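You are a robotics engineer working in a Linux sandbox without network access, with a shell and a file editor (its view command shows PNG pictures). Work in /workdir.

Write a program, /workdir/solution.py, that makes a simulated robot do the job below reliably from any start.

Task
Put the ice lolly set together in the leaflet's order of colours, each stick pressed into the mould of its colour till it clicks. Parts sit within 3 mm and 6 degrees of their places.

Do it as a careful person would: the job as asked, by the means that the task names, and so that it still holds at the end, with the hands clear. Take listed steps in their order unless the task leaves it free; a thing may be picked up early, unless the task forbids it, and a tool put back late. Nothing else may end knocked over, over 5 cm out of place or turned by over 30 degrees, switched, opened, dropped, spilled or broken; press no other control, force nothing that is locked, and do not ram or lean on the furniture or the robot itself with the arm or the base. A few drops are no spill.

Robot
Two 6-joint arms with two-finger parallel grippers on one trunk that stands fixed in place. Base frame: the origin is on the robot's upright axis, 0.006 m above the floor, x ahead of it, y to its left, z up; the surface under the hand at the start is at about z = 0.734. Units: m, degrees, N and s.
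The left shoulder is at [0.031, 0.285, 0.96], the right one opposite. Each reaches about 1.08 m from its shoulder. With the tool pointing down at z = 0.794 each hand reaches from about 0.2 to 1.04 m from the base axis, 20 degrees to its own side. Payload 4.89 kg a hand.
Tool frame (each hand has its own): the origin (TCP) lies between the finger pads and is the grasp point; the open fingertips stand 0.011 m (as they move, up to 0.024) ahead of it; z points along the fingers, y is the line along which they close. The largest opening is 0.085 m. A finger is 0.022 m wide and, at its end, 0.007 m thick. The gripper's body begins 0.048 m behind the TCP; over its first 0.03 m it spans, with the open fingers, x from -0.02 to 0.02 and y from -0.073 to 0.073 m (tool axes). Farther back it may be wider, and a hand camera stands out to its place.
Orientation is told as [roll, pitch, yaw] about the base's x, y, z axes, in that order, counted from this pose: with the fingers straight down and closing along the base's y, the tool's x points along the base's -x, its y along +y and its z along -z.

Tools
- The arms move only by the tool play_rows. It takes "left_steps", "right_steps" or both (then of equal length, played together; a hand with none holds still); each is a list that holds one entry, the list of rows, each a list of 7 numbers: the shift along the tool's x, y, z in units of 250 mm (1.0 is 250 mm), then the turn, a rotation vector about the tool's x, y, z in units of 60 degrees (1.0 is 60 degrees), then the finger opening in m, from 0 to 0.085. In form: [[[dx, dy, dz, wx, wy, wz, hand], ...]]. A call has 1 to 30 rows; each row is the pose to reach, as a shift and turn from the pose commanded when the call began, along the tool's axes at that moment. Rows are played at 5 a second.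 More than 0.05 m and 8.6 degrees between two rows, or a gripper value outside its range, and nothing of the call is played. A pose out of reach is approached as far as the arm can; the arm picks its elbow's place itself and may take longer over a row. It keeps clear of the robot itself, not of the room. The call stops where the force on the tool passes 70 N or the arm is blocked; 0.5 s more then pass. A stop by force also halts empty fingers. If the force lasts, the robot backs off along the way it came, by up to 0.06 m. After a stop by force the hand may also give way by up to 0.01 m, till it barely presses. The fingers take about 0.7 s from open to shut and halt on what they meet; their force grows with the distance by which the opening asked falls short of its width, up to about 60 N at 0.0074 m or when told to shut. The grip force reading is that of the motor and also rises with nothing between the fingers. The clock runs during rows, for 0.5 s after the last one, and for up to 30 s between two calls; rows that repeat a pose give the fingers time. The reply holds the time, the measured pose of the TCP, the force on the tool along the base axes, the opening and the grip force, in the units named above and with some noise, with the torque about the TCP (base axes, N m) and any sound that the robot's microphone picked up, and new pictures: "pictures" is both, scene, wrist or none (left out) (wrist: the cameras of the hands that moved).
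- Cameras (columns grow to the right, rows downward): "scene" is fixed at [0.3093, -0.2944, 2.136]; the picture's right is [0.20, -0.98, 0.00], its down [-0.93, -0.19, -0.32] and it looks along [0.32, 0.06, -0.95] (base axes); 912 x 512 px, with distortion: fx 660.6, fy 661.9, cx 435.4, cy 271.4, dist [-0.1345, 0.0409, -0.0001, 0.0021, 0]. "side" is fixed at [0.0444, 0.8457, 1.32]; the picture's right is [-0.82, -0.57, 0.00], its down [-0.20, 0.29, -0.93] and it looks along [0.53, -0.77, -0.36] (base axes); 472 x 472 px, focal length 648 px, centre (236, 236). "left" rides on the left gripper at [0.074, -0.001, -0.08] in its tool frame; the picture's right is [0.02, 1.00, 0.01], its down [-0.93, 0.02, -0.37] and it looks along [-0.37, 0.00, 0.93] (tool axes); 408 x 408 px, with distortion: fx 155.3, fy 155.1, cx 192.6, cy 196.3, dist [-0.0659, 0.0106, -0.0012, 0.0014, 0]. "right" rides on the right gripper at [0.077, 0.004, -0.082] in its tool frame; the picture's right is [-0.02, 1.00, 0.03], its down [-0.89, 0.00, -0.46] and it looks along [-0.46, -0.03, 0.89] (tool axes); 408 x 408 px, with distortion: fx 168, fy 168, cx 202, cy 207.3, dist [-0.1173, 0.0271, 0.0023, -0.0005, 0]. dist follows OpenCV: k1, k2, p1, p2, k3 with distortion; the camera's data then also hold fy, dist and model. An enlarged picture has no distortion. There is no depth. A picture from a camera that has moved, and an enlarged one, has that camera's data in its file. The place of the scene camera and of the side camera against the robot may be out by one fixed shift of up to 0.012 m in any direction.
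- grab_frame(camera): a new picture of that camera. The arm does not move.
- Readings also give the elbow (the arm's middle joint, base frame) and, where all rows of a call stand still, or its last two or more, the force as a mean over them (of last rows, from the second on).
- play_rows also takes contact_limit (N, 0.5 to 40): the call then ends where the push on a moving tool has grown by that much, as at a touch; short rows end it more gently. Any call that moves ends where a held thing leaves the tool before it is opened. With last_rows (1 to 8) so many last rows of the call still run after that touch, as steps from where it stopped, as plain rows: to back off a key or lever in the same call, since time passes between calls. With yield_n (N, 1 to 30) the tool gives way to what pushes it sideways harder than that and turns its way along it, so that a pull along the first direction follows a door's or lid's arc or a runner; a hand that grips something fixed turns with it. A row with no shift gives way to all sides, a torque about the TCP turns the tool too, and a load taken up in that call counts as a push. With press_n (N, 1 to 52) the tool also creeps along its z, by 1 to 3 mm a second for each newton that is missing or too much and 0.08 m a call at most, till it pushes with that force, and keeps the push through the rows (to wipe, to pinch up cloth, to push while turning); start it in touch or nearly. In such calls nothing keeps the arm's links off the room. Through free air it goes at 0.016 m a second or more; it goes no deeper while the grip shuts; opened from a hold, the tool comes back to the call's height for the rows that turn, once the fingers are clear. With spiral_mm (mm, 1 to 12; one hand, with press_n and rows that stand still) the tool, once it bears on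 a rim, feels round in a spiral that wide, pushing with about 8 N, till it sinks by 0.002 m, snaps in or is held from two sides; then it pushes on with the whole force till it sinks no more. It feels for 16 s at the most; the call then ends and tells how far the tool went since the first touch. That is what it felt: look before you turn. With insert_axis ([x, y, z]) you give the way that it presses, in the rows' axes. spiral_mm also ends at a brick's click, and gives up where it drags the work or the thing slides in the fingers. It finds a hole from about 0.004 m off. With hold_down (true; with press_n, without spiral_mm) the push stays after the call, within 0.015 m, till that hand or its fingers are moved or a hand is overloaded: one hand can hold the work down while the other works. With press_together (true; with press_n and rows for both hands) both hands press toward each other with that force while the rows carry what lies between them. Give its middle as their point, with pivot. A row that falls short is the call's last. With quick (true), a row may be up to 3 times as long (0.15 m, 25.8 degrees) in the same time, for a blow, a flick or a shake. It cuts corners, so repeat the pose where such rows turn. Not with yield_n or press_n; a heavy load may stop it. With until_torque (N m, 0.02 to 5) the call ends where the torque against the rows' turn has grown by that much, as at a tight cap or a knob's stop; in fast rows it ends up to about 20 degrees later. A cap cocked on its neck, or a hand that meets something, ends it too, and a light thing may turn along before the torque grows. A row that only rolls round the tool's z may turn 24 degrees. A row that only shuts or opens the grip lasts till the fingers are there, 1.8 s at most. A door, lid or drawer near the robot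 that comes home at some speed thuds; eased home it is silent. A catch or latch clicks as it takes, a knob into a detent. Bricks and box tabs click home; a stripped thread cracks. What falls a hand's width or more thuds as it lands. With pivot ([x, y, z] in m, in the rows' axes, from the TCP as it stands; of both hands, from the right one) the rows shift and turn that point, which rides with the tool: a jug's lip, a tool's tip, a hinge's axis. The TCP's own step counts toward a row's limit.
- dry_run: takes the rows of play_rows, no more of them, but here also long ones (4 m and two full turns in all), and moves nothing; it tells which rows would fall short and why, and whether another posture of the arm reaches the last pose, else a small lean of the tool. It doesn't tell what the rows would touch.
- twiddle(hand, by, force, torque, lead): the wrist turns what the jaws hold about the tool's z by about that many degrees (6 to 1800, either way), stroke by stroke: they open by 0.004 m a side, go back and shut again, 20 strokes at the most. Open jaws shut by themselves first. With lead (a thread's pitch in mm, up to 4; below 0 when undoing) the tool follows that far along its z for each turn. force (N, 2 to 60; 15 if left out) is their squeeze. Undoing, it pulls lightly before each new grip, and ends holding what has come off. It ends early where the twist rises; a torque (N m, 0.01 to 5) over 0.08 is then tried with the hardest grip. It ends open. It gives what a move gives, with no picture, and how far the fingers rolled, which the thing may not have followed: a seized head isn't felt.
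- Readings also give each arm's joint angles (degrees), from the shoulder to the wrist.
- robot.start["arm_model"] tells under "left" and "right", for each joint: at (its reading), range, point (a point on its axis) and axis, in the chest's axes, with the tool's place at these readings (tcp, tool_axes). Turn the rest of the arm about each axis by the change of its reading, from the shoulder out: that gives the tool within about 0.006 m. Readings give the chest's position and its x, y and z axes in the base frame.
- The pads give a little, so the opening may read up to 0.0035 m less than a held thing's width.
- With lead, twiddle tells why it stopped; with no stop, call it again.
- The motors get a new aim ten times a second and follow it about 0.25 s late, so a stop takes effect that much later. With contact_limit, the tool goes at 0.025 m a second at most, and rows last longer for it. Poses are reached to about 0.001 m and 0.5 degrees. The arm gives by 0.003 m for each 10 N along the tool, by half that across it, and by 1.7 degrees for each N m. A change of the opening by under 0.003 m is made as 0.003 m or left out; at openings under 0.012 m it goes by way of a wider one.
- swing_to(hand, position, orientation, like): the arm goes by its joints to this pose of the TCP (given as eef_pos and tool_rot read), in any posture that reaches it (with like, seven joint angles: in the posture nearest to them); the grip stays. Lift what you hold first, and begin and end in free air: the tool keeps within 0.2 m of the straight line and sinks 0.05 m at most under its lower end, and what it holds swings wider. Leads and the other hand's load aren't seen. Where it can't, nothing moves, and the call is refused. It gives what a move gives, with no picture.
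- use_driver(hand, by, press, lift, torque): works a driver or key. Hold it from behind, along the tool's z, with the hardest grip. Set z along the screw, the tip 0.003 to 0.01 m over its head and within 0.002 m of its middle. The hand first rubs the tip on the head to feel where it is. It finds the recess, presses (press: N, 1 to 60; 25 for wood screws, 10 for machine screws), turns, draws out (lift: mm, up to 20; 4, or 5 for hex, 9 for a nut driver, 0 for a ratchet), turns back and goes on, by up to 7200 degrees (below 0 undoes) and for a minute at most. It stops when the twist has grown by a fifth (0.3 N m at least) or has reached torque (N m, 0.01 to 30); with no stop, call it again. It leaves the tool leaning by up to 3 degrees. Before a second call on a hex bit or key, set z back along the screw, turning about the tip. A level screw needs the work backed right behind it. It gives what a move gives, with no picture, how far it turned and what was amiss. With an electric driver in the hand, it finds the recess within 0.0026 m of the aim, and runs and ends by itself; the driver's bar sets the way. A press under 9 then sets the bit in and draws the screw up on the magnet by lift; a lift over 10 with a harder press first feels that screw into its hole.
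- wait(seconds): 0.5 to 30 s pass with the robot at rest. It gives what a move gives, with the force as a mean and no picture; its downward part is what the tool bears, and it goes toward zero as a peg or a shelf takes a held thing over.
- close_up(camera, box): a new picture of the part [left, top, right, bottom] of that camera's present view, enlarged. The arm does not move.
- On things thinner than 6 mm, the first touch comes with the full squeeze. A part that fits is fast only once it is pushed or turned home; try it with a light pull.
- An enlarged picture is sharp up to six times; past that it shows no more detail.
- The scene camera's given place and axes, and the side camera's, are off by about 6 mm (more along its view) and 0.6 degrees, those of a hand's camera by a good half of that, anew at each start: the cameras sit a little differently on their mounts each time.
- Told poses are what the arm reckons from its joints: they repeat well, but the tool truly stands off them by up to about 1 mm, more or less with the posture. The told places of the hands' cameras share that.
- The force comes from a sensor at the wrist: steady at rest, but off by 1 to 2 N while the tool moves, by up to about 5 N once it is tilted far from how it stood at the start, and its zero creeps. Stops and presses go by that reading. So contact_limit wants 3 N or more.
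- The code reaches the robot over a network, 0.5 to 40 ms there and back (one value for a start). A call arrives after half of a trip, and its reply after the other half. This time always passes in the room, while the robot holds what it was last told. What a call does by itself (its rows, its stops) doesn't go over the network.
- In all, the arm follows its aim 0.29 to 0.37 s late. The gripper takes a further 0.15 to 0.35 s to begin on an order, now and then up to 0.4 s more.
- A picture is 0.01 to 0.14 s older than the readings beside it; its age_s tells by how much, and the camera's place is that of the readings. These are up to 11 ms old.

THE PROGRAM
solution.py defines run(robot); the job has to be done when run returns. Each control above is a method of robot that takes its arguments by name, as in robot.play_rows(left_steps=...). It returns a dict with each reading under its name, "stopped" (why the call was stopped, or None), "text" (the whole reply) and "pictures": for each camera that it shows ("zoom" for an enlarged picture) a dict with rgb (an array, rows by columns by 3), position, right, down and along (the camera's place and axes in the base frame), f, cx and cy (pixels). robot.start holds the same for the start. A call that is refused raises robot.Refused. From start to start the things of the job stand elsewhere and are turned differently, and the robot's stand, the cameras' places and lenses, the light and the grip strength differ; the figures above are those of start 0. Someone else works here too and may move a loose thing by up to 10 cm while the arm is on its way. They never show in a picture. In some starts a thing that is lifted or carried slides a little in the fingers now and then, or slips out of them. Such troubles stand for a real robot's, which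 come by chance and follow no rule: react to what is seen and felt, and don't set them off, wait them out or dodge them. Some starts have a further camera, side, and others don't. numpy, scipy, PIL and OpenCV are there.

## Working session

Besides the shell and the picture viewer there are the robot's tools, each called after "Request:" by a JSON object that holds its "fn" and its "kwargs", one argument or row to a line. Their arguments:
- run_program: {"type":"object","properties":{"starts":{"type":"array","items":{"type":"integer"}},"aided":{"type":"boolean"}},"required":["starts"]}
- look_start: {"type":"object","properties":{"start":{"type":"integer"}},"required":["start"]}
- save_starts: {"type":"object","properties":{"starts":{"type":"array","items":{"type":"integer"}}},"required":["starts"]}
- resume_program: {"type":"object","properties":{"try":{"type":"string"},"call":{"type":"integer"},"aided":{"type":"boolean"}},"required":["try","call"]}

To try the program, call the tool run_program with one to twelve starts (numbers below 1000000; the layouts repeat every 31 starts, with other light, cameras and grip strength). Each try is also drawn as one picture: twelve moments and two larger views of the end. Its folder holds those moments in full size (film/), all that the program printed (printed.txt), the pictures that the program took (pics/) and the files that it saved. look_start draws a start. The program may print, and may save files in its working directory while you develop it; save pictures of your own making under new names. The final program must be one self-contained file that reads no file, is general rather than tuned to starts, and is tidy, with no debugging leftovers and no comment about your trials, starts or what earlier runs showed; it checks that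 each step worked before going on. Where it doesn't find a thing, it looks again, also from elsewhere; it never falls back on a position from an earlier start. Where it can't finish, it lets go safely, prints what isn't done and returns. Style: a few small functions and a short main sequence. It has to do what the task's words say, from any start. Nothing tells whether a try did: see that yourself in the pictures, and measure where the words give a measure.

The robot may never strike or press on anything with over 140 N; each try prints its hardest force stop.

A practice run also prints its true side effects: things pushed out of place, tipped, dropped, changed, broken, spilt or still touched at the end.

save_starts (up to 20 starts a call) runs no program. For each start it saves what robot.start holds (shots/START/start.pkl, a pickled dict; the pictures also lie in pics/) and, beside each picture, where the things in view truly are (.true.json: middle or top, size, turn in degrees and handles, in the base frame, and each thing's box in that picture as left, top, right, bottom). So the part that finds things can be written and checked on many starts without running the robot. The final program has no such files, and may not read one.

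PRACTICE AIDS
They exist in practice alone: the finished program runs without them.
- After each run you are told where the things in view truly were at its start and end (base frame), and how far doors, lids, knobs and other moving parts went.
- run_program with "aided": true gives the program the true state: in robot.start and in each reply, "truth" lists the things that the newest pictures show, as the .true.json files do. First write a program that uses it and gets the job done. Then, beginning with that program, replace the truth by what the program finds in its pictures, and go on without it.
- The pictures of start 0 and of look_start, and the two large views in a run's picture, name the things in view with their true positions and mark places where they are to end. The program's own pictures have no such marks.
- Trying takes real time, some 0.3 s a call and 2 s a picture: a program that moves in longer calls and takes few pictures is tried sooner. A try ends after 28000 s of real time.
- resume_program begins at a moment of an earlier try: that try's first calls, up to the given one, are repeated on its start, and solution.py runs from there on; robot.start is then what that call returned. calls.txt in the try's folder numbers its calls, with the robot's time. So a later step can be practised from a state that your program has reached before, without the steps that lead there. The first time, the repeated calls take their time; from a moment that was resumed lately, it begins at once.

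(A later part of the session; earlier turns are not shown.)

```bash
cd /workdir && wc -l src/*.py && cat dev/build.sh && cat src/10_geometry.py src/20_shapes.py
```

```text
   72 src/10_geometry.py
  187 src/20_shapes.py
  295 src/30_vision.py
  380 src/40_bench.py
  190 src/50_arm.py
  270 src/60_grasps.py
  416 src/70_job.py
 1810 total
#!/bin/bash
cd /workdir; cat src/*.py > solution.py; [ "$1" = dbg ] && cat dev/debug.py >> solution.py; python3 -c "import solution" && wc -l solution.py
"""Put the ice lolly set together: rack on the stand, moulds in the rack, sticks in the moulds.

Things are located by fitting the edges of their shapes to close-ups. Poses are 4 x 4 matrices in
the base frame, in metres and degrees; shapes are drawn in millimetres at the set's nominal size.
"""
import itertools
from collections import namedtuple
from functools import lru_cache

import cv2
import numpy as np
from numpy.linalg import inv, norm
from scipy.optimize import linear_sum_assignment
from scipy.spatial import ConvexHull
from scipy.spatial.transform import Rotation

MM = 0.001
HUES = {"red": 0, "orange": 23, "yellow": 45, "green": 107, "blue": 215, "purple": 288}


class Trouble(Exception):
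    """A step did not go as planned."""


# ---------------------------------------------------------------- poses

def pose(position=(0, 0, 0), rotation=np.eye(3)):
    matrix = np.eye(4)
    matrix[:3, :3], matrix[:3, 3] = rotation, position
    return matrix


def shift(x=0, y=0, z=0):
    return pose((x, y, z))


def turn(axis, degrees):
    return twisted(np.r_[0, 0, 0, np.radians(degrees) * np.eye(3)["xyz".index(axis)]])


def twisted(twist):
    """The pose of a shift and a rotation vector."""
    return pose(twist[:3], cv2.Rodrigues(np.array(twist[3:], float))[0])


def twist_of(matrix):
    return np.r_[matrix[:3, 3], Rotation.from_matrix(matrix[:3, :3]).as_rotvec()]


def apply(matrix, points):
    return points @ matrix[:3, :3].T + matrix[:3, 3]


def distance(first, second):
    return norm((first - second)[:3, 3])


def unit(vectors):
    return vectors / (norm(vectors, axis=-1, keepdims=True) + 1e-12)


def dot(a, b):
    return (a * b).sum(-1)


def ramp(value, low, high):
    return np.clip((value - low) / (high - low), 0, 1)


DOWN = turn("y", 180)


# ---------------------------------------------------------------- shapes

def ring(width, depth, z, radius=0, x=0, y=0):
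    """The corners of a level rectangle, rounded by a radius."""
    corners = []
    for quarter, (sx, sy) in enumerate([(1, 1), (-1, 1), (-1, -1), (1, -1)]):
        for angle in np.radians(90 * quarter + np.array([0, 30, 60, 90] if radius else [0])):
            corners.append((x + sx * (width / 2 - radius) + radius * np.cos(angle),
                            y + sy * (depth / 2 - radius) + radius * np.sin(angle), z))
    return corners


def block(width, depth, bottom, top, radius=0, x=0, y=0):
    return ring(width, depth, bottom, radius, x, y) + ring(width, depth, top, radius, x, y)


def hull_edges(hull):
    """Each edge of a convex hull: its two ends and the normals of its two faces."""
    normals = hull.equations[:, :3]
    for face, neighbours in enumerate(hull.neighbors):
        for corner, other in enumerate(neighbours):
            if other > face and normals[face] @ normals[other] < 0.9999:
                start, end = hull.points[np.delete(hull.simplices[face], corner)]
                yield start, end, normals[face], normals[other], hull.points.mean(0)


class Shape:
    """A body of convex pieces with outlines marked on its top, and sample points on all edges.

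    Where the pieces join without a seam, the edges are taken from an outline instead.
    """

    def __init__(self, pieces, marks=(), spacing=2.5, outline=None):
        hulls = [ConvexHull(np.array(piece) * MM) for piece in pieces]
        self.planes = [np.unique(hull.equations.round(7), axis=0) for hull in hulls]
        self.lows = np.array([hull.min_bound for hull in hulls])
        self.highs = np.array([hull.max_bound for hull in hulls])
        self.middle = (self.lows.min(0) + self.highs.max(0)) / 2
        self.radius = norm(self.highs.max(0) - self.middle)
        edges = [edge for piece in outline or pieces for edge in hull_edges(ConvexHull(np.array(piece) * MM))]
        for mark in marks:
            corners, up = np.array(mark) * MM, np.array([0, 0, 1.0])
            sides = zip(corners, np.roll(corners, 1, 0)) if len(corners) > 2 else [corners]
            edges += [(start, end, up, -up, start) for start, end in sides]
        samples, lengths = [], []
        for start, end, first, second, core in edges:
            length = norm(end - start)
            count = max(round(length / (spacing * MM)), int(length > 0.5 * MM))
            for share in (np.arange(count) + 0.5) / max(count, 1):
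                point = start + share * (end - start)
                samples.append((point, unit(end - start), first, second, 0.75 * point + 0.25 * core))
                lengths.append(length / count)
        self.points, self.tangents, self.first, self.second, self.inner = np.swapaxes(samples, 0, 1)
        self.lengths = np.array(lengths)
        self.sharp = dot(self.first, self.second) < 0.6
        self.probes = self.points + 1.5 * MM * self.first * (dot(self.first, self.second) == -1)[:, None]


PITCH, PIN_X, POST_TOP, PIN_TOP = 38, 127, 72, 88
RACK_WIDTH, RACK_TOP = 58, 8
COLLAR, MOULD_TOP, GUARD, STICK_TOP = 62, 84, 51, 90
SLOTS = [PITCH * (k - 2.5) for k in range(6)]
POCKETS = list(itertools.product((-80, 0, 80), (-36, 36)))

SHAPES = {
    "stand": Shape([block(289, 88.5, 0, 14)]
                   + [block(18, 18, 14, POST_TOP, 9, x) for x in (-PIN_X, PIN_X)]
                   + [block(8, 8, POST_TOP, PIN_TOP - 1.5, 4, x) + ring(5, 5, PIN_TOP, 2.5, x)
                      for x in (-PIN_X, PIN_X)],
                   [[(-135, -41.4, 14), (135, -41.4, 14)]], 5),
    "rack": Shape([block(276, 8.5, 0, RACK_TOP, y=y) for y in (-24.75, 24.75)]
                  + [block(17, RACK_WIDTH, 0, RACK_TOP, x=x + PITCH / 2) for x in SLOTS[:-1]]
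                  + [block(32.5, RACK_WIDTH, 0, RACK_TOP, x=x) for x in (-121.75, 121.75)],
                  [ring(21, 41, RACK_TOP, x=x) for x in SLOTS] + [ring(9, 9, RACK_TOP, x=x) for x in (-PIN_X, PIN_X)],
                  6, [block(276, RACK_WIDTH, 0, RACK_TOP)]),
    "mould": Shape([ring(12.5, 24, 0, 3) + ring(18, 35, 5, 4) + block(20, 40, 16, COLLAR, 5),
                    block(27, 47, COLLAR, MOULD_TOP, 5)], [ring(15, 35, MOULD_TOP - 1.5, 4.5)]),
    "stick": Shape([ring(2, 6, 0, 0.8) + block(3.6, 10, 3, 44, 1.5),
                    ring(11.2, 31.2, 44, 3.7) + block(14.2, 34.2, 45.5, GUARD, 4.5),
                    block(27, 47, GUARD, 54, 5),
                    ring(9.7, 18, 54, 3.5) + ring(11.5, 21, 85.5, 3.5) + ring(8.2, 16, STICK_TOP, 3)],
                   [ring(8.2, 16, STICK_TOP, 3)]),
    "mould board": Shape([block(280, 240, 0, 6, x=-5, y=41), block(240, 135, 6, 46)],
                         [ring(42, 22, 46, x=x, y=y) for x, y in POCKETS], 8),
    "stick board": Shape([block(280, 150, 0, 6, x=-5), block(232, 122, 6, 46)],
                         [ring(11, 5, 46, x=x, y=y) for x, y in POCKETS], 8),
    "table": Shape([block(3000, 3000, -500, 0)], spacing=3000),
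    "leaflet": Shape([block(420, 300, -2, 0, y=150)],
                     [ring(402, 261, 0, y=137), [(-201, 137, 0), (201, 137, 0)]]
                     + [[(x, 7, 0), (x, 268, 0)] for x in (-100.5, 0, 100.5)], 12),
}


def fingertip(opening):
    """How far the fingertips stand ahead of the TCP at an opening."""
    return np.sqrt(0.05715 ** 2 - (opening / 2 - 0.005) ** 2) - 0.0324


def pads(opening):
    """The two finger pads, each in two layers, for an opening in millimetres."""
    tip = fingertip(opening * MM) / MM
    outline = [(side * x, tip - z) for side in (-1, 1) for x, z in ((7, 0), (9.25, 1), (11, 3.5), (11, 37))]
    return [[(x, side * (opening / 2 + y), z) for x, z in outline for y in layer]
            for side in (-1, 1) for layer in ((0, 1.5), (1.5, 6.5))]


@lru_cache(None)
def gripper_shape(opening, with_camera):
    """The whole hand, for an opening in millimetres."""
    tip, face = fingertip(opening * MM) / MM, opening / 2
    pieces = [ring(30, 30, -49) + block(40, 86, -102, -80), block(80, 80, -250, -100, 40),
              block(24, 35, -130, -84, x=-44)] + [block(45, 40, -128, -80, x=85)] * with_camera
    pad = [(x, face + y, tip - z) for x, z in ((8, 0), (11, 3), (11, 37)) for y in (0, 6.7)]
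    back = [(7, face + y, tip - z) for y, z in ((6, 6.5), (11, 6.5), (13.6, 11), (13.6, 42), (6, 42))]
    links = [(13, face + 1, tip - 40), (13, face + 14, tip - 40), (13, face + 33, tip - 46),
             (19.5, face + 1, tip - 62), (19.5, 6, -88), (19.5, 20, -88), (8, 68, tip - 94)]
    pieces += [[(sx * x, sy * y, z) for x, y, z in piece for sx in (-1, 1)]
               for piece in (pad, back, links) for sy in (-1, 1)]
    return Shape(pieces, spacing=5)


class Thing:
    """A shape at a pose and a size."""

    def __init__(self, kind, place, size=1.0, colour=None, shape=None):
        self.kind, self.place, self.size, self.colour = kind, place, size, colour
        self.shape, self.clicked = shape or SHAPES[kind], False

    def __str__(self):
        return f"{self.colour} {self.kind}" if self.colour in HUES else self.kind

    def at(self, place):
        return Thing(self.kind, place, self.size, self.colour, self.shape)

    def outward(self, points):
        return apply(self.place, self.size * np.asarray(points))

    def inward(self, points):
        return (points - self.place[:3, 3]) @ self.place[:3, :3] / self.size

    @property
    def middle(self):
        return self.outward(self.shape.middle)

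    @property
    def points(self):
        return self.outward(self.shape.points)

    def hides(self, points, eye):
        """Which of the points it hides from an eye."""
        points, eye = self.inward(points), self.inward(eye)
        hidden = np.zeros(len(points), bool)
        toward = self.shape.middle - eye
        near = toward @ toward - (unit(points - eye) @ toward) ** 2 < self.shape.radius ** 2
        for planes in self.shape.planes if near.any() else ():
            height = points[near] @ planes[:, :3].T + planes[:, 3] + 0.15 * MM
            slope = (eye - points[near]) @ planes[:, :3].T + 1e-12
            enter = np.where(slope < 0, -height / slope, 0).max(1)
            leave = np.where(slope > 0, -height / slope, 1).min(1)
            hidden[near] |= enter < leave
        return hidden

    def gap(self, points, enough=0.01):
        """How near the points come to it, if nearer than enough; below zero inside."""
        local, shape, least = self.inward(points), self.shape, enough / self.size
        local = local[norm(local - shape.middle, axis=1) < shape.radius + least]
        for planes, low, high in zip(shape.planes, shape.lows, shape.highs) if len(local) else ():
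            near = local[((local > low - max(least, 0)) & (local < high + max(least, 0))).all(1)]
            least = (near @ planes[:, :3].T + planes[:, 3]).max(1).min(initial=least)
        return least * self.size


def gripper(place, opening, with_camera=True):
    return Thing("gripper", place, shape=gripper_shape(round(opening / MM), with_camera))


def clearance(thing, others, enough):
    """The least gap between a thing and the others, if less than enough."""
    points, middle = thing.points, thing.middle
    for other in others:
        if norm(other.middle - middle) < 1.1 * (thing.shape.radius + other.shape.radius) + enough:
            gap = other.gap(points, enough + 0.01)
            if gap < enough + 0.009:
                enough = min(gap, thing.gap(other.points, enough))
    return enough
```

```bash
cd /workdir && cat src/30_vision.py
```

```text
# ---------------------------------------------------------------- pictures

def told_pose(picture):
    return pose(picture["position"], np.transpose([picture[k] for k in ("right", "down", "along")]))


def sample(image, pixels):
    pixels = np.float32(pixels)
    return cv2.remap(image, pixels[..., 0], pixels[..., 1], cv2.INTER_LINEAR)


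def edge_field(rgb):
    """The squared colour gradient with its angle doubled, so that both polarities look alike."""
    smooth = cv2.GaussianBlur(np.sqrt(rgb + 0.03), (0, 0), 0.8)
    dx, dy = cv2.Scharr(smooth, -1, 1, 0) / 32, cv2.Scharr(smooth, -1, 0, 1) / 32
    return np.dstack([dot(dx, dx) - dot(dy, dy), 2 * dot(dx, dy)])


def strength(field, angle):
    """How strong an edge is whose normal has that angle."""
    return np.sqrt(np.maximum(field[..., 0] * np.cos(2 * angle) + field[..., 1] * np.sin(2 * angle), 0))


def hue_gap(hue, reference):
    return (hue - reference + 180) % 360 - 180


class View:
    """A close-up with the pose of its camera."""

    def __init__(self, camera, picture, fingers=()):
        self.camera, self.told, self.fingers = camera, told_pose(picture), list(fingers)
        self.focal, self.centre = picture["f"], np.array([picture["cx"], picture["cy"]])
        self.raw = np.float32(picture["rgb"]) / 255
        self.edges = edge_field(self.raw)
        self.grain = 0.003 + 2 * np.sqrt(np.median(norm(self.edges[::4, ::4], axis=2)))

    @property
    def place(self):
        return self.told @ self.camera.error

    @property
    def eye(self):
        return self.place[:3, 3]

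    def project(self, points):
        local = apply(inv(self.place), points)
        return self.centre + self.focal * local[..., :2] / np.maximum(local[..., 2:], MM)

    def flat(self, plane, half_width, half_height, cell):
        """The picture as if it were painted on a plane, in cells of a given size."""
        xs, ys = (cell * np.arange(-round(h / cell), round(h / cell) + 1) for h in (half_width, half_height))
        grid = np.dstack(np.broadcast_arrays(xs, ys[:, None], 0))
        blur = 0.35 * cell * self.focal / norm(plane[:3, 3] - self.eye)
        return sample(cv2.GaussianBlur(self.raw, (0, 0), blur), self.project(apply(plane, grid)))

    def colours(self, points):
        return sample(self.raw, self.project(points)[None])

    def visible(self, thing, others=()):
        """The indices of the thing's edge samples that should show."""
        shape = thing.shape
        ray = thing.inward(self.eye) - shape.points
        first, second = dot(ray, shape.first) > 0, dot(ray, shape.second) > 0
        shown = np.flatnonzero((first != second) | (shape.sharp & first))
        points = thing.outward(shape.probes[shown])
        pixels = self.project(points)
        keep = ((pixels > 3) & (pixels < np.array(self.raw.shape[1::-1]) - 4)).all(1)
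        for other in [thing, *others, *self.fingers]:
            keep[keep] = ~other.hides(points[keep], self.eye)
        return shown[keep]


class Camera:
    """A camera, fixed or on an arm, with its mounting error and its white balance."""

    def __init__(self, robot, name, arm=None):
        self.robot, self.name, self.arm = robot, name, arm
        self.frame = robot.start["pictures"].get(name) or robot.grab_frame(camera=name)["pictures"][name]
        self.mount = inv(arm.place) @ told_pose(self.frame) if arm else told_pose(self.frame)
        self.error, self.gains, self.hues = np.eye(4), np.ones(3), dict(HUES)

    @property
    def place(self):
        return (self.arm.place if self.arm else np.eye(4)) @ self.mount @ self.error

    def tones(self, rgb):
        """Hue, saturation and overexposure of pixels. Overexposure turns warm hues toward yellow."""
        hue, saturation, _ = cv2.split(cv2.cvtColor(np.float32(rgb * self.gains), cv2.COLOR_RGB2HSV))
        return hue, saturation, ramp(rgb.max(2), 0.88, 0.98)

    def likeness(self, rgb, colour):
        """How much each pixel looks like a colour, from 0 to 1."""
        hue, saturation, glare = self.tones(rgb)
        if colour == "grey":
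            return ramp(-saturation, -0.35, -0.2) * rgb.any(2)
        if colour == "pale blue":
            return ramp(-abs(hue - 190), -70, -45) * ramp(saturation, 0.01, 0.06)
        off = hue_gap(hue, self.hues[colour])
        if HUES[colour] < 60:
            return ramp(8 * glare - abs(off - 8 * glare), -15, -9) * ramp(saturation, 0.3, 0.85)
        return ramp(-abs(off), -35, -20) * ramp(saturation, 0.2, 0.4)

    def close_up(self, box):
        picture = self.robot.close_up(camera=self.name, box=[int(v) for v in box])["pictures"]["zoom"]
        return View(self, picture, [gripper(self.arm.place, self.arm.width, False)] if self.arm else [])

    def overview(self):
        return self.close_up([0, 0, *self.frame["rgb"].shape[1::-1]])

    def look(self, point, radius):
        """A close-up of what lies within a radius of a point."""
        frame, local = self.frame, apply(inv(self.place), point)
        depth, size = max(local[2], 0.02), np.array(frame["rgb"].shape[1::-1])
        k1, k2 = (0, 0) if frame.get("dist") is None else frame["dist"][:2]
        square = min(norm(local[:2] / depth) ** 2, 3)
        pixel = frame["f"] * local[:2] / depth * (1 + k1 * square + k2 * square ** 2) + (frame["cx"], frame["cy"])
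        half = np.clip(frame["f"] * radius / depth, size.min() / 12, size.min() / 2)
        pixel = np.clip(pixel, half, size - half)
        return self.close_up([*(pixel - half), *(pixel + half)])


# ---------------------------------------------------------------- fitting shapes to pictures

Match = namedtuple("Match", "view thing shown pixels normals weights")
Freedom = namedtuple("Freedom", "doubt effect change")


def projected(view, thing, shown):
    """The shown edge samples as points, as pixels and with their normals in the picture."""
    points = thing.outward(thing.shape.points[shown])
    pixels = view.project(points)
    along = unit(view.project(points + MM * thing.shape.tangents[shown] @ thing.place[:3, :3].T) - pixels)
    return points, pixels, along[:, ::-1] * (1, -1)


def scan(view, thing, reach, others=()):
    """The thing at the few shifts within a reach that put it best on the picture's edges."""
    shown = view.visible(thing, others)
    if len(shown) < 20:
        return []
    points, _, normals = projected(view, thing, shown[::len(shown) // 150 + 1])
    shifts = reach * np.array(list(itertools.product(np.linspace(-1, 1, 21), repeat=3))) @ view.place[:3, :3].T
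    field = cv2.GaussianBlur(view.edges, (0, 0), 0.03 * reach * view.focal / norm(thing.middle - view.eye))
    edges = strength(sample(field, view.project(points + shifts[:, None])), np.arctan2(*normals.T[::-1]))
    scores = (edges / (edges + 2 * view.grain)).mean(1)
    return [thing.at(pose(step) @ thing.place) for step in shifts[np.argsort(-scores)[:5]]]


def match(view, thing, shown, reach):
    """For each shown edge sample, the picture's edge that lies within reach of it."""
    _, pixels, normals = projected(view, thing, shown)
    span = max(3, round(reach * view.focal / norm(thing.middle - view.eye)))
    offsets = np.arange(-span - 1, span + 2)
    lines = pixels[:, None] + offsets[:, None] * normals[:, None]
    profile = strength(sample(view.edges, lines), np.arctan2(normals[:, 1:], normals[:, :1]))
    before, here, after = profile[:, :-2], profile[:, 1:-1], profile[:, 2:]
    quality = ((here > before) & (here >= after)) * here ** 2 / (here + view.grain) ** 2
    best = np.arange(len(shown)), (quality * np.exp(-(offsets[1:-1] / span) ** 2)).argmax(1)
    fraction = (after - before)[best] / (2 * (2 * here - before - after)[best] + 1e-9)
    found = pixels + normals * (best[1] - span + np.clip(fraction, -0.5, 0.5))[:, None]
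    return Match(view, thing, shown, found, normals, ramp(quality[best], 0.1, 0.5))


def misfit(found):
    """The matched points, how far each lies off its edge, and the direction in which that grows."""
    view, place = found.view, found.view.place
    points = found.thing.outward(found.thing.shape.points[found.shown])
    across = np.c_[found.normals, dot(found.normals, view.centre - found.pixels) / view.focal]
    across = unit(across) @ place[:3, :3].T
    return points, dot(points - place[:3, 3], across), across


def agreement(matches, tolerance):
    """The share of the shown edges that the pictures bear out."""
    lengths = np.concatenate([m.thing.shape.lengths[m.shown] for m in matches])
    hits = np.concatenate([m.weights * np.exp(-(misfit(m)[1] / tolerance) ** 2) for m in matches])
    return lengths @ hits / max(lengths.sum() + 0.01, 0.12)


def rigid(concerns, frame, change, shift_doubt, turn_doubt):
    """The freedom to shift (mm) and turn (degrees) in a frame, for the matches that it concerns."""
    def effect(found, points, across):
        lever = np.cross(points - frame(found)[:3, 3], across)
        return np.c_[across @ frame(found)[:3, :3], lever @ frame(found)[:3, :3]] * concerns(found)
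    return Freedom(np.r_[np.ones(3) * shift_doubt * MM, np.ones(3) * np.radians(turn_doubt)], effect, change)


def movable(things, shift_doubt, turn_doubt, frame=None):
    """The freedom of things to move as one."""
    frame = pose(things[0].middle) if frame is None else frame

    def change(step):
        for thing in things:
            thing.place = frame @ twisted(step) @ inv(frame) @ thing.place
    return rigid(lambda m: m.thing in things, lambda m: frame, change, shift_doubt, turn_doubt)


def resizable(things, doubt):
    """The freedom of things to grow by one common share."""
    def effect(found, points, across):
        return dot(points - found.thing.place[:3, 3], across)[:, None] * (found.thing in things)

    def change(step):
        for thing in things:
            thing.size *= 1 + step[0]
    return Freedom(np.array([doubt]), effect, change)


def mounting(camera, shift_doubt, turn_doubt):
    """The freedom of a camera to sit off its told pose in all its views."""
    def change(step):
        camera.error = camera.error @ inv(twisted(step))
    return rigid(lambda m: m.view.camera is camera, lambda m: m.view.place, change, shift_doubt, turn_doubt)


def standpoint(view, shift_doubt, turn_doubt):
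    """The freedom of one view to have been taken a little off its told pose."""
    def change(step):
        view.told = view.told @ inv(twisted(step))
    return rigid(lambda m: m.view is view, lambda m: view.place, change, shift_doubt, turn_doubt)


def adjust(freedoms, reaches, matcher):
    """Robust least squares on the freedoms, with matches that are taken anew for each reach."""
    doubt = np.concatenate([freedom.doubt for freedom in freedoms])
    ends = np.cumsum([len(freedom.doubt) for freedom in freedoms])
    total = np.zeros(len(doubt))
    for reach in reaches:
        matches = matcher(reach * MM)
        for spread in (reach / 2 * MM, reach / 4 * MM):
            normal, slope = np.eye(len(doubt)), total.copy()
            for found in matches:
                points, off, across = misfit(found)
                effect = np.hstack([freedom.effect(found, points, across) for freedom in freedoms]) * doubt
                weights = 0.1 * found.weights * spread ** 2 / (spread ** 2 + off ** 2) ** 2
                normal += effect.T * weights @ effect
                slope += effect.T * weights @ off
            step = -np.linalg.solve(normal, slope)
            total += step
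            for freedom, part in zip(freedoms, np.split(step * doubt, ends)):
                freedom.change(part)


def fit(things, view, freedoms, others, reaches=(4, 3, 2, 1.5, 1, 1)):
    """Move the things onto their edges in a view. Gives the agreement and the last matches."""
    def matcher(reach):
        shown = [view.visible(thing, [t for t in [*things, *others] if t is not thing]) for thing in things]
        return [match(view, thing, samples, reach) for thing, samples in zip(things, shown) if len(samples)]
    adjust(freedoms, reaches, matcher)
    matches = matcher(reaches[-1] * MM)
    return agreement(matches, 0.7 * reaches[-1] * MM) if matches else 0, matches


def search(view, guesses, reach, cell, others=(), taken=()):
    """Slide each guess over the table to where its outline and colour suit best; the best first.

    The others may hide it, and the colour of what is taken does not count for it.
    """
    plane, eye = pose(np.median(guesses[0].outward(guesses[0].shape.points), 0)), view.eye
    slack, half = round(reach / cell), round((reach + 1.4 * max(g.shape.radius for g in guesses)) / cell)
    image = view.flat(plane, half * cell, half * cell, cell)
    field = edge_field(image)
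    size = np.sqrt(norm(field, axis=2)) + 1e-6
    maps = [(strength(field, k * np.pi / 12) / size) ** 12 * size / (size + 0.012) for k in range(12)]
    maps = [cv2.blur(cv2.dilate(np.float32(m), np.ones((3, 3))), (3, 3)) for m in maps]
    maps = np.uint8(255 * np.array(maps + [view.camera.likeness(image, guesses[0].colour)]))
    windows = np.lib.stride_tricks.sliding_window_view(maps, (2 * slack + 1,) * 2, axis=(1, 2))

    def on_plane(points):
        return (eye + (points - eye) * (plane[2, 3] - eye[2]) / (points[:, 2:] - eye[2]) - plane[:3, 3]) / cell

    def mean(layers, cells):
        columns, rows = np.clip(np.rint(cells[:, :2]).astype(int) + half - slack, 0, 2 * (half - slack)).T
        return windows[layers, rows, columns].sum(0, np.uint16) / (255.0 * len(rows))

    for thing in taken:
        cells = np.int32(on_plane(thing.outward(thing.shape.points))[:, :2] + half)
        cv2.fillConvexPoly(maps[12], cv2.convexHull(cells), 0)
    results = []
    for guess in guesses:
        shape, shown = guess.shape, view.visible(guess, others)
        if len(shown) > 20:
            shown = shown[::len(shown) // 150 + 1]
            cells = on_plane(guess.outward(shape.points[shown]))
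            along = on_plane(guess.outward(shape.points[shown] + MM * shape.tangents[shown])) - cells
            layers = np.rint(np.arctan2(along[:, 0], -along[:, 1]) * 12 / np.pi).astype(int) % 12
            score = mean(layers, cells) + 0.5 * mean(12, on_plane(guess.outward(shape.inner[shown[::3]])))
            row, column = np.unravel_index(score.argmax(), score.shape)
            step = cell * (guess.middle[2] - eye[2]) / (plane[2, 3] - eye[2])
            place = shift((column - slack) * step, (row - slack) * step) @ guess.place
            results.append((score[row, column], guess.at(place)))
    return sorted(results, key=lambda result: -result[0])
```

```bash
cd /workdir && cat src/40_bench.py
```

```text
# ---------------------------------------------------------------- finding things on the table

FIXTURES = {"rack": "grey", "mould board": "grey", "leaflet": "grey", "stand": "pale blue", "stick board": "grey"}

# The tilts and rolls in which parts come to rest on a flat top, and those of parts that lean on something.
RESTS = {"mould": [(0, 0), (86, 0), (86, 90)],
         "stick": [(0, 0), (104, 0), (75, 0), (112, 90), (65, 90), (100, 45), (100, -45)]}
ODD_RESTS = [(180, 0), *itertools.product((22, 45, 68, 90, 112, 135), (0, 45, 90, -45))]

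# How high a part sits on what bears it (mm), how far above that it hovers, below which height it is
# on its way in, and the forces that press it.
SEAT_HEIGHT = {"rack": POST_TOP, "mould": RACK_TOP - COLLAR, "stick": MOULD_TOP - GUARD}
HOVER = {"rack": 0.03, "mould": 0.08, "stick": 0.065}
ENTRY = {"rack": 0.004, "mould": 0.044, "stick": 0.038}
PUSHES = {"rack": [10], "mould": [10, 25], "stick": [25, 34, 43, 52]}


def bearer_of(name):
    return "stand" if name == "rack" else "rack" if "mould" in name else name.replace("stick", "mould")


def alike_round(place, other):
    """A pose, turned by half a turn if that makes its x point more like the other's."""
    return place @ turn("z", 180 * (place[:3, 0] @ other[:3, 0] < 0))


def spun(thing, yaw):
    return thing.at(pose(thing.middle) @ turn("z", yaw) @ pose(-thing.middle) @ thing.place)


def resting(thing, attitude, spot):
    """A thing in an attitude, set down on a spot."""
    thing = thing.at(attitude)
    return thing.at(pose(spot - np.r_[thing.middle[:2], thing.points[:, 2].min()]) @ attitude)


def best_of(results):
    return max(results, key=lambda result: result[0], default=(0, None))


def varied(results, count):
    """The best few among ranked guesses that clearly differ from each other."""
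    chosen = []
    for _, guess in results:
        if len(chosen) < count and all(abs(guess.points - other.points).max() > 0.02 for other in chosen):
            chosen.append(guess)
    return chosen


def upright(thing):
    return thing.place[2, 2] > 0.97


def along_ray(view, point, height):
    """The point at a height that a view shows in the same place as the given one."""
    return view.eye + (point - view.eye) * (height - view.eye[2]) / (point[2] - view.eye[2])


def distinct(view, part, thing):
    """Whether a part found in a view neither runs through a known thing nor is that thing itself."""
    solid = part.points[part.shape.points[:, 2] >= 0.05 * upright(part)]
    middle = along_ray(view, part.middle, thing.middle[2]) if thing.kind == part.kind else part.middle
    return thing.gap(solid) > -8 * MM and norm(middle - thing.middle) > 0.012


def colour_gaps(view, part, others):
    """How far the colour that a part shows is from each of the six; under 1 it may be the same."""
    rgb = view.colours(part.outward(part.shape.inner[view.visible(part, others)]))
    hue, saturation, glare = view.camera.tones(rgb)
    weights = (1.1 - glare) * (saturation * rgb.max(2)) ** 2 + 1e-9
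    mean = np.average(np.exp(1j * np.radians(hue - 8 * glare)), weights=weights)
    pale = abs(mean) < 0.6 or np.median(saturation) < 0.2
    return {colour: abs(hue_gap(np.angle(mean, deg=True), reference)) / (20 if HUES[colour] < 60 else 40) + pale
            for colour, reference in view.camera.hues.items()}


def lacks_handle(view, part, others):
    """Whether a picture shows no handle on what seems an upright stick: an empty mould's rim looks like a guard."""
    shown = view.visible(part, others)
    handle = shown[part.shape.points[shown, 2] > 0.055]
    return (part.kind == "stick" and upright(part) and len(handle) > 35
            and agreement([match(view, part, handle, MM)], 0.7 * MM) < 0.42)


def refine(part, view, others):
    """The best fit of a part from its pose, from that tilted and from its mirror image, with its score."""
    axes, ray = part.place[:3, :3], unit(part.middle - view.eye)
    starts = [axes]
    if not upright(part):
        starts += [axes @ turn(axis, angle)[:3, :3] for axis in "xyz" for angle in (-12, 12)]
        starts += [(np.eye(3) - 2 * np.outer(ray, ray)) @ axes * (-1, 1, 1)]
    results = []
    for start in starts:
        trial = part.at(pose(part.middle, start) @ pose(-part.size * part.shape.middle))
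        freedom = movable([trial], 4, (3, 3, 8) if upright(part) else 15)
        score, _ = fit([trial], view, [freedom], others, (4, 3, 2, 2, 1.5, 1.5, 1, 1))
        results.append((score - 0.2 * lacks_handle(view, trial, others), trial))
    return best_of(results)


def fit_held(view, arm, others):
    """The best fit of a held part, with its score. It may have slid or swung between the pads."""
    def trial(x, z, angle, roll):
        seen = arm.part.at(pivot @ shift(x * MM, 0, z * MM) @ turn("y", angle) @ inv(pivot) @ arm.part.place
                           @ turn("z", roll))
        doubt = 2 if x or z or angle else 0.6
        freedoms = [movable([seen], (doubt, 0.4, doubt), (1.5, 4 if angle else 1.5, 1.5), pivot),
                    movable([seen], 0, (0, 0, arm.grasp.skew / 3), seen.place)]
        return fit([seen], view, freedoms, others)[0] - 0.04 * (bool(x) + bool(z)) - 0.1 * bool(angle), seen

    pivot, rolls = arm.place @ shift(z=fingertip(arm.width) - 0.01), {0, arm.grasp.skew}
    results = [trial(0, 0, 0, roll) for roll in rolls]
    if best_of(results)[0] < 0.75:
        slides = itertools.product(range(-8, 9, 4), range(-8, 13, 4), [0], rolls)
        swings = itertools.product([0], (-5, 0, 5), range(-40, 41, 8), rolls)
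        results += itertools.starmap(trial, [*slides, *swings])
    return best_of(results)


def settle(view, guess, others, reach, size_doubt=0):
    """Fit a large thing to a close-up from a rough guess. Gives the score, the thing and its matches."""
    guesses = [spun(Thing(guess.kind, guess.place, guess.size * factor, guess.colour), yaw)
               for factor in np.unique(1 + size_doubt * np.linspace(-1, 1, 5)) for yaw in range(-4, 5)]
    rise, tilt = {"rack": (4, 2), "leaflet": (0, 1)}.get(guess.kind, (0, 0))
    results = []
    for _, thing in search(view, guesses, reach, 2 * MM, others)[:12 if size_doubt else 3] or [(0, guesses[0])]:
        freedoms = [movable([thing], (20, 20, rise), (tilt, tilt, 4)), resizable([thing], size_doubt)]
        score, matches = fit([thing], view, freedoms, others, (7, 5, 4, 3, 2, 1.5, 1.5))
        results.append((score, thing, matches))
    return best_of(results)


def balance(view, board):
    """Set the white balance of a view's camera from the grey top of a board."""
    top = MM * np.array([(x, y, 46) for x in range(-110, 111, 10) for y in (-55, 0, 55)])
    grey = np.median(view.colours(board.outward(top))[0], 0) + 1e-3
    view.camera.gains = grey.mean() / grey


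def facing(view, stand):
    """The stand, turned so that the side with the dark stripe and lettering is its front."""
    lettering = MM * np.array([(x, y, 14) for x in range(-42, 43) for y in (-43, -38, -36, -34)])
    return max([stand, spun(stand, 180)], key=lambda turned: view.colours(turned.outward(lettering)).mean(2).std())


def read_order(camera, leaflet):
    """The colours, with their hues, from left to right in the leaflet's view from above; or None."""
    cell = 0.5 * MM
    panel = leaflet.place @ shift(0.151 * leaflet.size, 0.063 * leaflet.size)
    image = camera.look(panel[:3, 3], 0.08).flat(panel, 0.06 * leaflet.size, 0.02, cell * leaflet.size)
    hue, saturation, _ = camera.tones(cv2.blur(image, (10, 20)))
    columns = np.arange(30, 90)[:, None] + round(12 * MM / cell) * np.arange(6)
    vivid = saturation[:, columns].mean(2)
    row, first = np.unravel_index(vivid.argmax(), vivid.shape)
    hue, saturation = hue[row, columns[first]], saturation[row, columns[first]]
    off = abs(hue_gap(hue[:, None], np.array(list(HUES.values()))))
    patches, colours = linear_sum_assignment(off ** 2)
    if off[patches, colours].max() < 35 and saturation.min() > 0.2:
        return {list(HUES)[k]: shade for k, shade in zip(colours, hue)}
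    return None


class Bench:
    """Where the things on the table were last seen, and which of them are put together."""

    def __init__(self, level):
        self.level, self.size, self.size_doubt = level, None, 0.03
        self.things, self.built, self.order = {}, [], None

    def besides(self, *things):
        return [thing for thing in self.things.values() if thing not in things]

    def obstacles(self, *but):
        return self.besides(*but) + [Thing("table", shift(z=self.level))]

    def assembly(self):
        return [self.things["stand"], *self.built]

    def steps(self):
        """The names of the parts in the order in which the leaflet puts them in."""
        return ["rack"] + [f"{colour} {kind}" for kind in RESTS for colour in self.order or HUES]

    def due(self, name):
        """Whether a part is yet to be put in, and what bears it is in place."""
        return self.things.get(name) not in self.built and self.things.get(bearer_of(name)) in self.assembly()

    def seat(self, part):
        """The pose in which a part belongs, the nearer way round."""
        bearer = alike_round(self.things[bearer_of(str(part))].place, self.things["stand"].place)
        x = SLOTS[list(self.order).index(part.colour)] if part.kind == "mould" else 0
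        return alike_round(bearer @ pose(np.array([x, 0, SEAT_HEIGHT[part.kind]]) * MM * self.size), part.place)

    def offset(self, part):
        """How far a part's top is from where it would be on its seat, in the seat's axes."""
        seat, top = self.seat(part), (0, 0, part.shape.highs[:, 2].max())
        return (part.outward(top) - part.at(seat).outward(top)) @ seat[:3, :3]

    def entered(self, part):
        x, y, z = self.offset(part)
        return abs(x) < 0.008 and abs(y) < 0.013 and -0.015 < z < ENTRY[part.kind] and upright(part)

    def in_the_way(self, part):
        """The loose parts that lie where this one belongs, or that the rack would roof over."""
        seated = part.at(self.seat(part))
        roof = np.array([0.145, 0.045]) * (part.kind == "rack")
        return [other for other in self.besides(part, *self.built) if other.kind in RESTS
                and (clearance(seated, [other], MM) < 0 or (abs(seated.inward(other.middle)[:2]) < roof).all())]

    def centre_of(self, view):
        return along_ray(view, view.eye + view.place[:3, 2], self.level)

    def locate(self, view, guess, others, reach):
        """Fit a large thing to a close-up from a rough guess, with its score. The rack may lie aslant."""
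        def laid(height, yaw=0, pitch=0, roll=0):
            heading = np.degrees(np.arctan2(guess.place[1, 0], guess.place[0, 0]))
            spot = along_ray(view, guess.middle, self.level + height)
            return resting(guess, turn("z", heading + yaw) @ turn("y", pitch) @ turn("x", roll), spot)

        results = [settle(view, guess, others, reach, self.size_doubt)]
        if guess.kind == "rack" and not self.size_doubt:
            results.append(settle(view, laid(0), others, reach))
            if best_of(results)[0] < 0.7:
                aslant = itertools.product((0, 0.015, 0.045, 0.085), (-4, 0, 4), range(-20, 21, 4), range(-60, 61, 15))
                guesses = [rack for rack in itertools.starmap(laid, aslant)
                           if rack.place[:3, 2] @ unit(view.eye - rack.middle) > 0.6]
                results += [settle(view, rough, others, 0.004)
                            for _, rough in search(view, guesses, reach, 2 * MM, others)[:8]]
        return best_of(results)[:2]

    def find_fixture(self, overview, kind):
        """Search a whole picture for a large thing. Gives it with a close-up of it, if it is found."""
        spot = pose(self.centre_of(overview)) @ shift(z=0.02 * (kind == "rack"))
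        if kind == "leaflet":
            guesses = [Thing(kind, spot @ shift(0.15) @ turn("z", yaw) @ turn("x", 60), 1, FIXTURES[kind])
                       for yaw in range(-126, -53, 3)]
        else:
            guesses = [Thing(kind, spot @ turn("z", yaw), size, FIXTURES[kind])
                       for yaw in range(0, 360 if "board" in kind else 180, 4)
                       for size in ([self.size] if self.size else np.arange(0.91, 1.11, 0.03))]
        others = self.besides(self.things.get(kind), *self.built * (kind == "stand"))
        results = [(0, None, None)]
        for guess in varied(search(overview, guesses, 0.55, 5 * MM, taken=others * (kind != "rack")), 6):
            if best_of(results)[0] < (0.75 if kind == "rack" else 0.55):
                view = overview.camera.look(guess.middle, guess.shape.radius + 0.03)
                for flip in [0, 180] if kind == "stick board" else [0]:
                    score, thing = self.locate(view, spun(guess, flip), others, 0.046)
                    results.append((score * (len(view.visible(thing, others)) > 120), thing, view))
        score, thing, view = best_of(results)
        return score > 0.45 and (facing(view, thing) if kind == "stand" else thing, view)

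    def spots(self, overview, colours):
        """Places where something of a part's size and of one of the colours may be, the likeliest first."""
        cell, centre = 4 * MM, self.centre_of(overview) + (0, 0, 0.03)
        image = overview.flat(pose(centre), 0.6, 0.8, cell)
        busy = ramp(cv2.GaussianBlur(np.sqrt(norm(edge_field(image), axis=2)), (0, 0), 4), 0.01, 0.035)
        disc = cv2.getStructuringElement(cv2.MORPH_ELLIPSE, (19, 19))
        peaks = []
        for colour in colours:
            alike = cv2.GaussianBlur(overview.camera.likeness(image, colour), (0, 0), 1.5)
            table = np.percentile(alike[125:275, 75:200], 70)
            alike = cv2.morphologyEx(ramp(alike, table, 1.01), cv2.MORPH_TOPHAT, disc) * busy
            while alike.max() > 0.05:
                row, column = np.unravel_index(alike.argmax(), alike.shape)
                peaks.append((alike.max(), centre + (column * cell - 0.6, row * cell - 0.8, 0), colour))
                cv2.circle(alike, (int(column), int(row)), 10, 0, -1)
        return [peak[1:] for peak in sorted(peaks, key=lambda peak: -peak[0]) if 0.25 < peak[1][0] < 1.22]

    def lodged(self, part):
        """A part as it would sit, straight or cocked, had it dropped into any of the six seats."""
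        rim, shoulder = (MOULD_TOP - COLLAR, GUARD) if part.kind == "stick" else (0, COLLAR)
        return [part.at(self.things["stand"].place @ pose(np.array([x, 0, POST_TOP + RACK_TOP + rim + up]) * MM * self.size)
                        @ turn("x", tilt) @ shift(z=-shoulder * MM * self.size))
                for x in SLOTS for up, tilt in ((2, 0), (10, 0), (25, 0), (4, -10), (4, 10)) if self.built]

    def recognise(self, view, spot, sought, rests, others):
        """The best fit of a part near a spot, on the table or on what stands there, with its score."""
        tops = [(thing, thing.points[:, 2].max()) for thing in others]
        levels = [top for thing, top in tops if thing.gap(along_ray(view, spot, top)[None]) < 3 * MM]
        guesses = [part for part in self.lodged(sought) if norm(along_ray(view, spot, part.middle[2]) - part.middle) < 0.04]
        for level in [self.level + 3 * MM] + levels:
            ground = along_ray(view, spot, level + 0.03) - (0, 0, 0.03)
            laid = [resting(sought, turn("y", tilt) @ turn("z", roll), ground) for tilt, roll in rests]
            turned = [spun(part, yaw) for part in laid for yaw in range(0, 180 if upright(part) else 360, 10)]
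            ranked = [part for _, part in search(view, turned, 0.05, 1.5 * MM, others)]
            guesses += ranked[:10] + [*filter(upright, ranked[10:])][:2]
        results = []
        for part in guesses:
            score, _ = fit([part], view, [movable([part], (6, 6, 3), (3, 3, 8) if upright(part) else 12)], others)
            if all(distinct(view, part, thing) for thing in others):
                results.append((score, part))
        score, part = best_of(results)
        return refine(part, view, others) if score > 0.35 else (0, None)

    def find_parts(self, overview):
        """Search a whole picture for the parts that are not known."""
        wanted = {kind: [colour for colour in HUES if f"{colour} {kind}" not in self.things] for kind in RESTS}
        found, others, looks = {kind: [] for kind in RESTS}, self.besides(), 0
        for spot, colour in self.spots(overview, sorted({*wanted["mould"], *wanted["stick"]})):
            if looks > 30 or all(sum(f[0] > 0.7 for f in found[kind]) >= len(wanted[kind]) for kind in RESTS):
                break
            around = along_ray(overview, spot, self.level) + 8 * MM * np.array(ring(2, 2, 0))
            known = [thing for thing in others if thing.kind in (*RESTS, "leaflet") and thing not in self.built]
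            if not any(thing.hides(around, overview.eye).any() for thing in known):
                view, looks = overview.camera.look(spot, 0.09), looks + 1
                sought = [Thing(kind, np.eye(4), self.size, colour) for kind in RESTS if wanted[kind]]
                results = [self.recognise(view, spot, part, RESTS[part.kind], others) for part in sought]
                if 0 < best_of(results)[0] < 0.65:
                    results += [self.recognise(view, spot, part, ODD_RESTS, others) for part in sought]
                score, part = best_of(results)
                if score > 0.55:
                    gaps = colour_gaps(view, part, others)
                    if any(gaps[colour] < 1 for colour in wanted[part.kind]):
                        found[part.kind].append((score, part, gaps))
                        others.append(part)
        for kind in RESTS:
            self.name_parts(found[kind], wanted[kind])

    def name_parts(self, found, colours):
        """Share out the colours among the parts found."""
        costs = [[min(gaps[colour], 2) ** 2 - 5 * score for colour in colours] for score, _, gaps in found]
        for row, column in zip(*linear_sum_assignment(np.reshape(costs, (len(found), len(colours))))):
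            _, part, gaps = found[row]
            if gaps[colours[column]] < 1:
                part.colour = colours[column]
                self.things[str(part)] = part

    def move_stand(self, place):
        """The stand is seen at a new pose, and with it all that is built on it."""
        motion = place @ inv(self.things["stand"].place)
        for thing in self.assembly():
            thing.place = motion @ thing.place

    def follow_stand(self, view, reach=0.015):
        """Update the pose of the assembly from a view; False if it is not near where it was."""
        others = self.besides(*self.assembly())
        trials = [thing.at(thing.place) for thing in self.assembly()]
        lead = trials[min(1, len(self.built))]
        _, rough = best_of(search(view, [spun(lead, yaw) for yaw in (0, -2, 2)], reach, 1.5 * MM,
                                  others + trials[2:]))
        results = []
        for motion in [np.eye(4)] + ([rough.place @ inv(lead.place)] if rough else []):
            moved = [trial.at(motion @ trial.place) for trial in trials]
            score, _ = fit(moved, view, [movable(moved, (5, 5, 1), (0, 0, 3))], others, (3, 2, 2, 1.5, 1.5, 1.2))
            results.append((score, moved[0]))
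        score, stand = best_of(results)
        if score > 0.45:
            self.move_stand(stand.place)
        return score > 0.45

    def follow(self, camera, thing):
        """Update the pose of a loose thing from a close-up; False if it is not near where it was."""
        view, others = camera.look(thing.middle, thing.shape.radius + 0.02), self.besides(thing)
        if thing.kind == "stand":
            return self.follow_stand(view)
        if thing.kind in FIXTURES:
            score, found = self.locate(view, thing, others, 0.03)
        else:
            rough = search(view, [spun(thing, yaw) for yaw in (0, -8, 8)], 0.015, MM, others)[:1]
            lodged = [guess for guess in self.lodged(thing) if norm(guess.middle - thing.middle) < 0.015]
            results = [refine(guess, view, others) for guess in [thing, *lodged] + [r[1] for r in rough]]
            if camera.arm and best_of(results)[0] < 0.68:
                results.append(self.recognise(view, thing.middle, thing, RESTS[thing.kind] + ODD_RESTS, others))
            score, found = best_of(results)
            score *= score > 0.55 and colour_gaps(view, found, others)[thing.colour] < 1.2
        if score > 0.45:
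            height = found.middle[2] + max(0, self.level - found.points[:, 2].min())
            thing.place = pose(along_ray(view, found.middle, height) - found.middle) @ found.place
        return score > 0.45

    def missing(self):
        return [name for name in dict.fromkeys([*FIXTURES, *self.steps()]) if name not in self.things]

    def shows_in_place(self, camera, part):
        """Whether a close-up shows a part on its seat, in the colour that belongs there."""
        view, others = camera.look(part.middle, 0.06), self.besides(part)
        score, seen = refine(part, view, others)
        gaps = colour_gaps(view, seen, others)
        return score > 0.45 and norm(self.offset(seen)[:2]) < 3 * MM and gaps[part.colour] < min(gaps.values()) + 0.3
```

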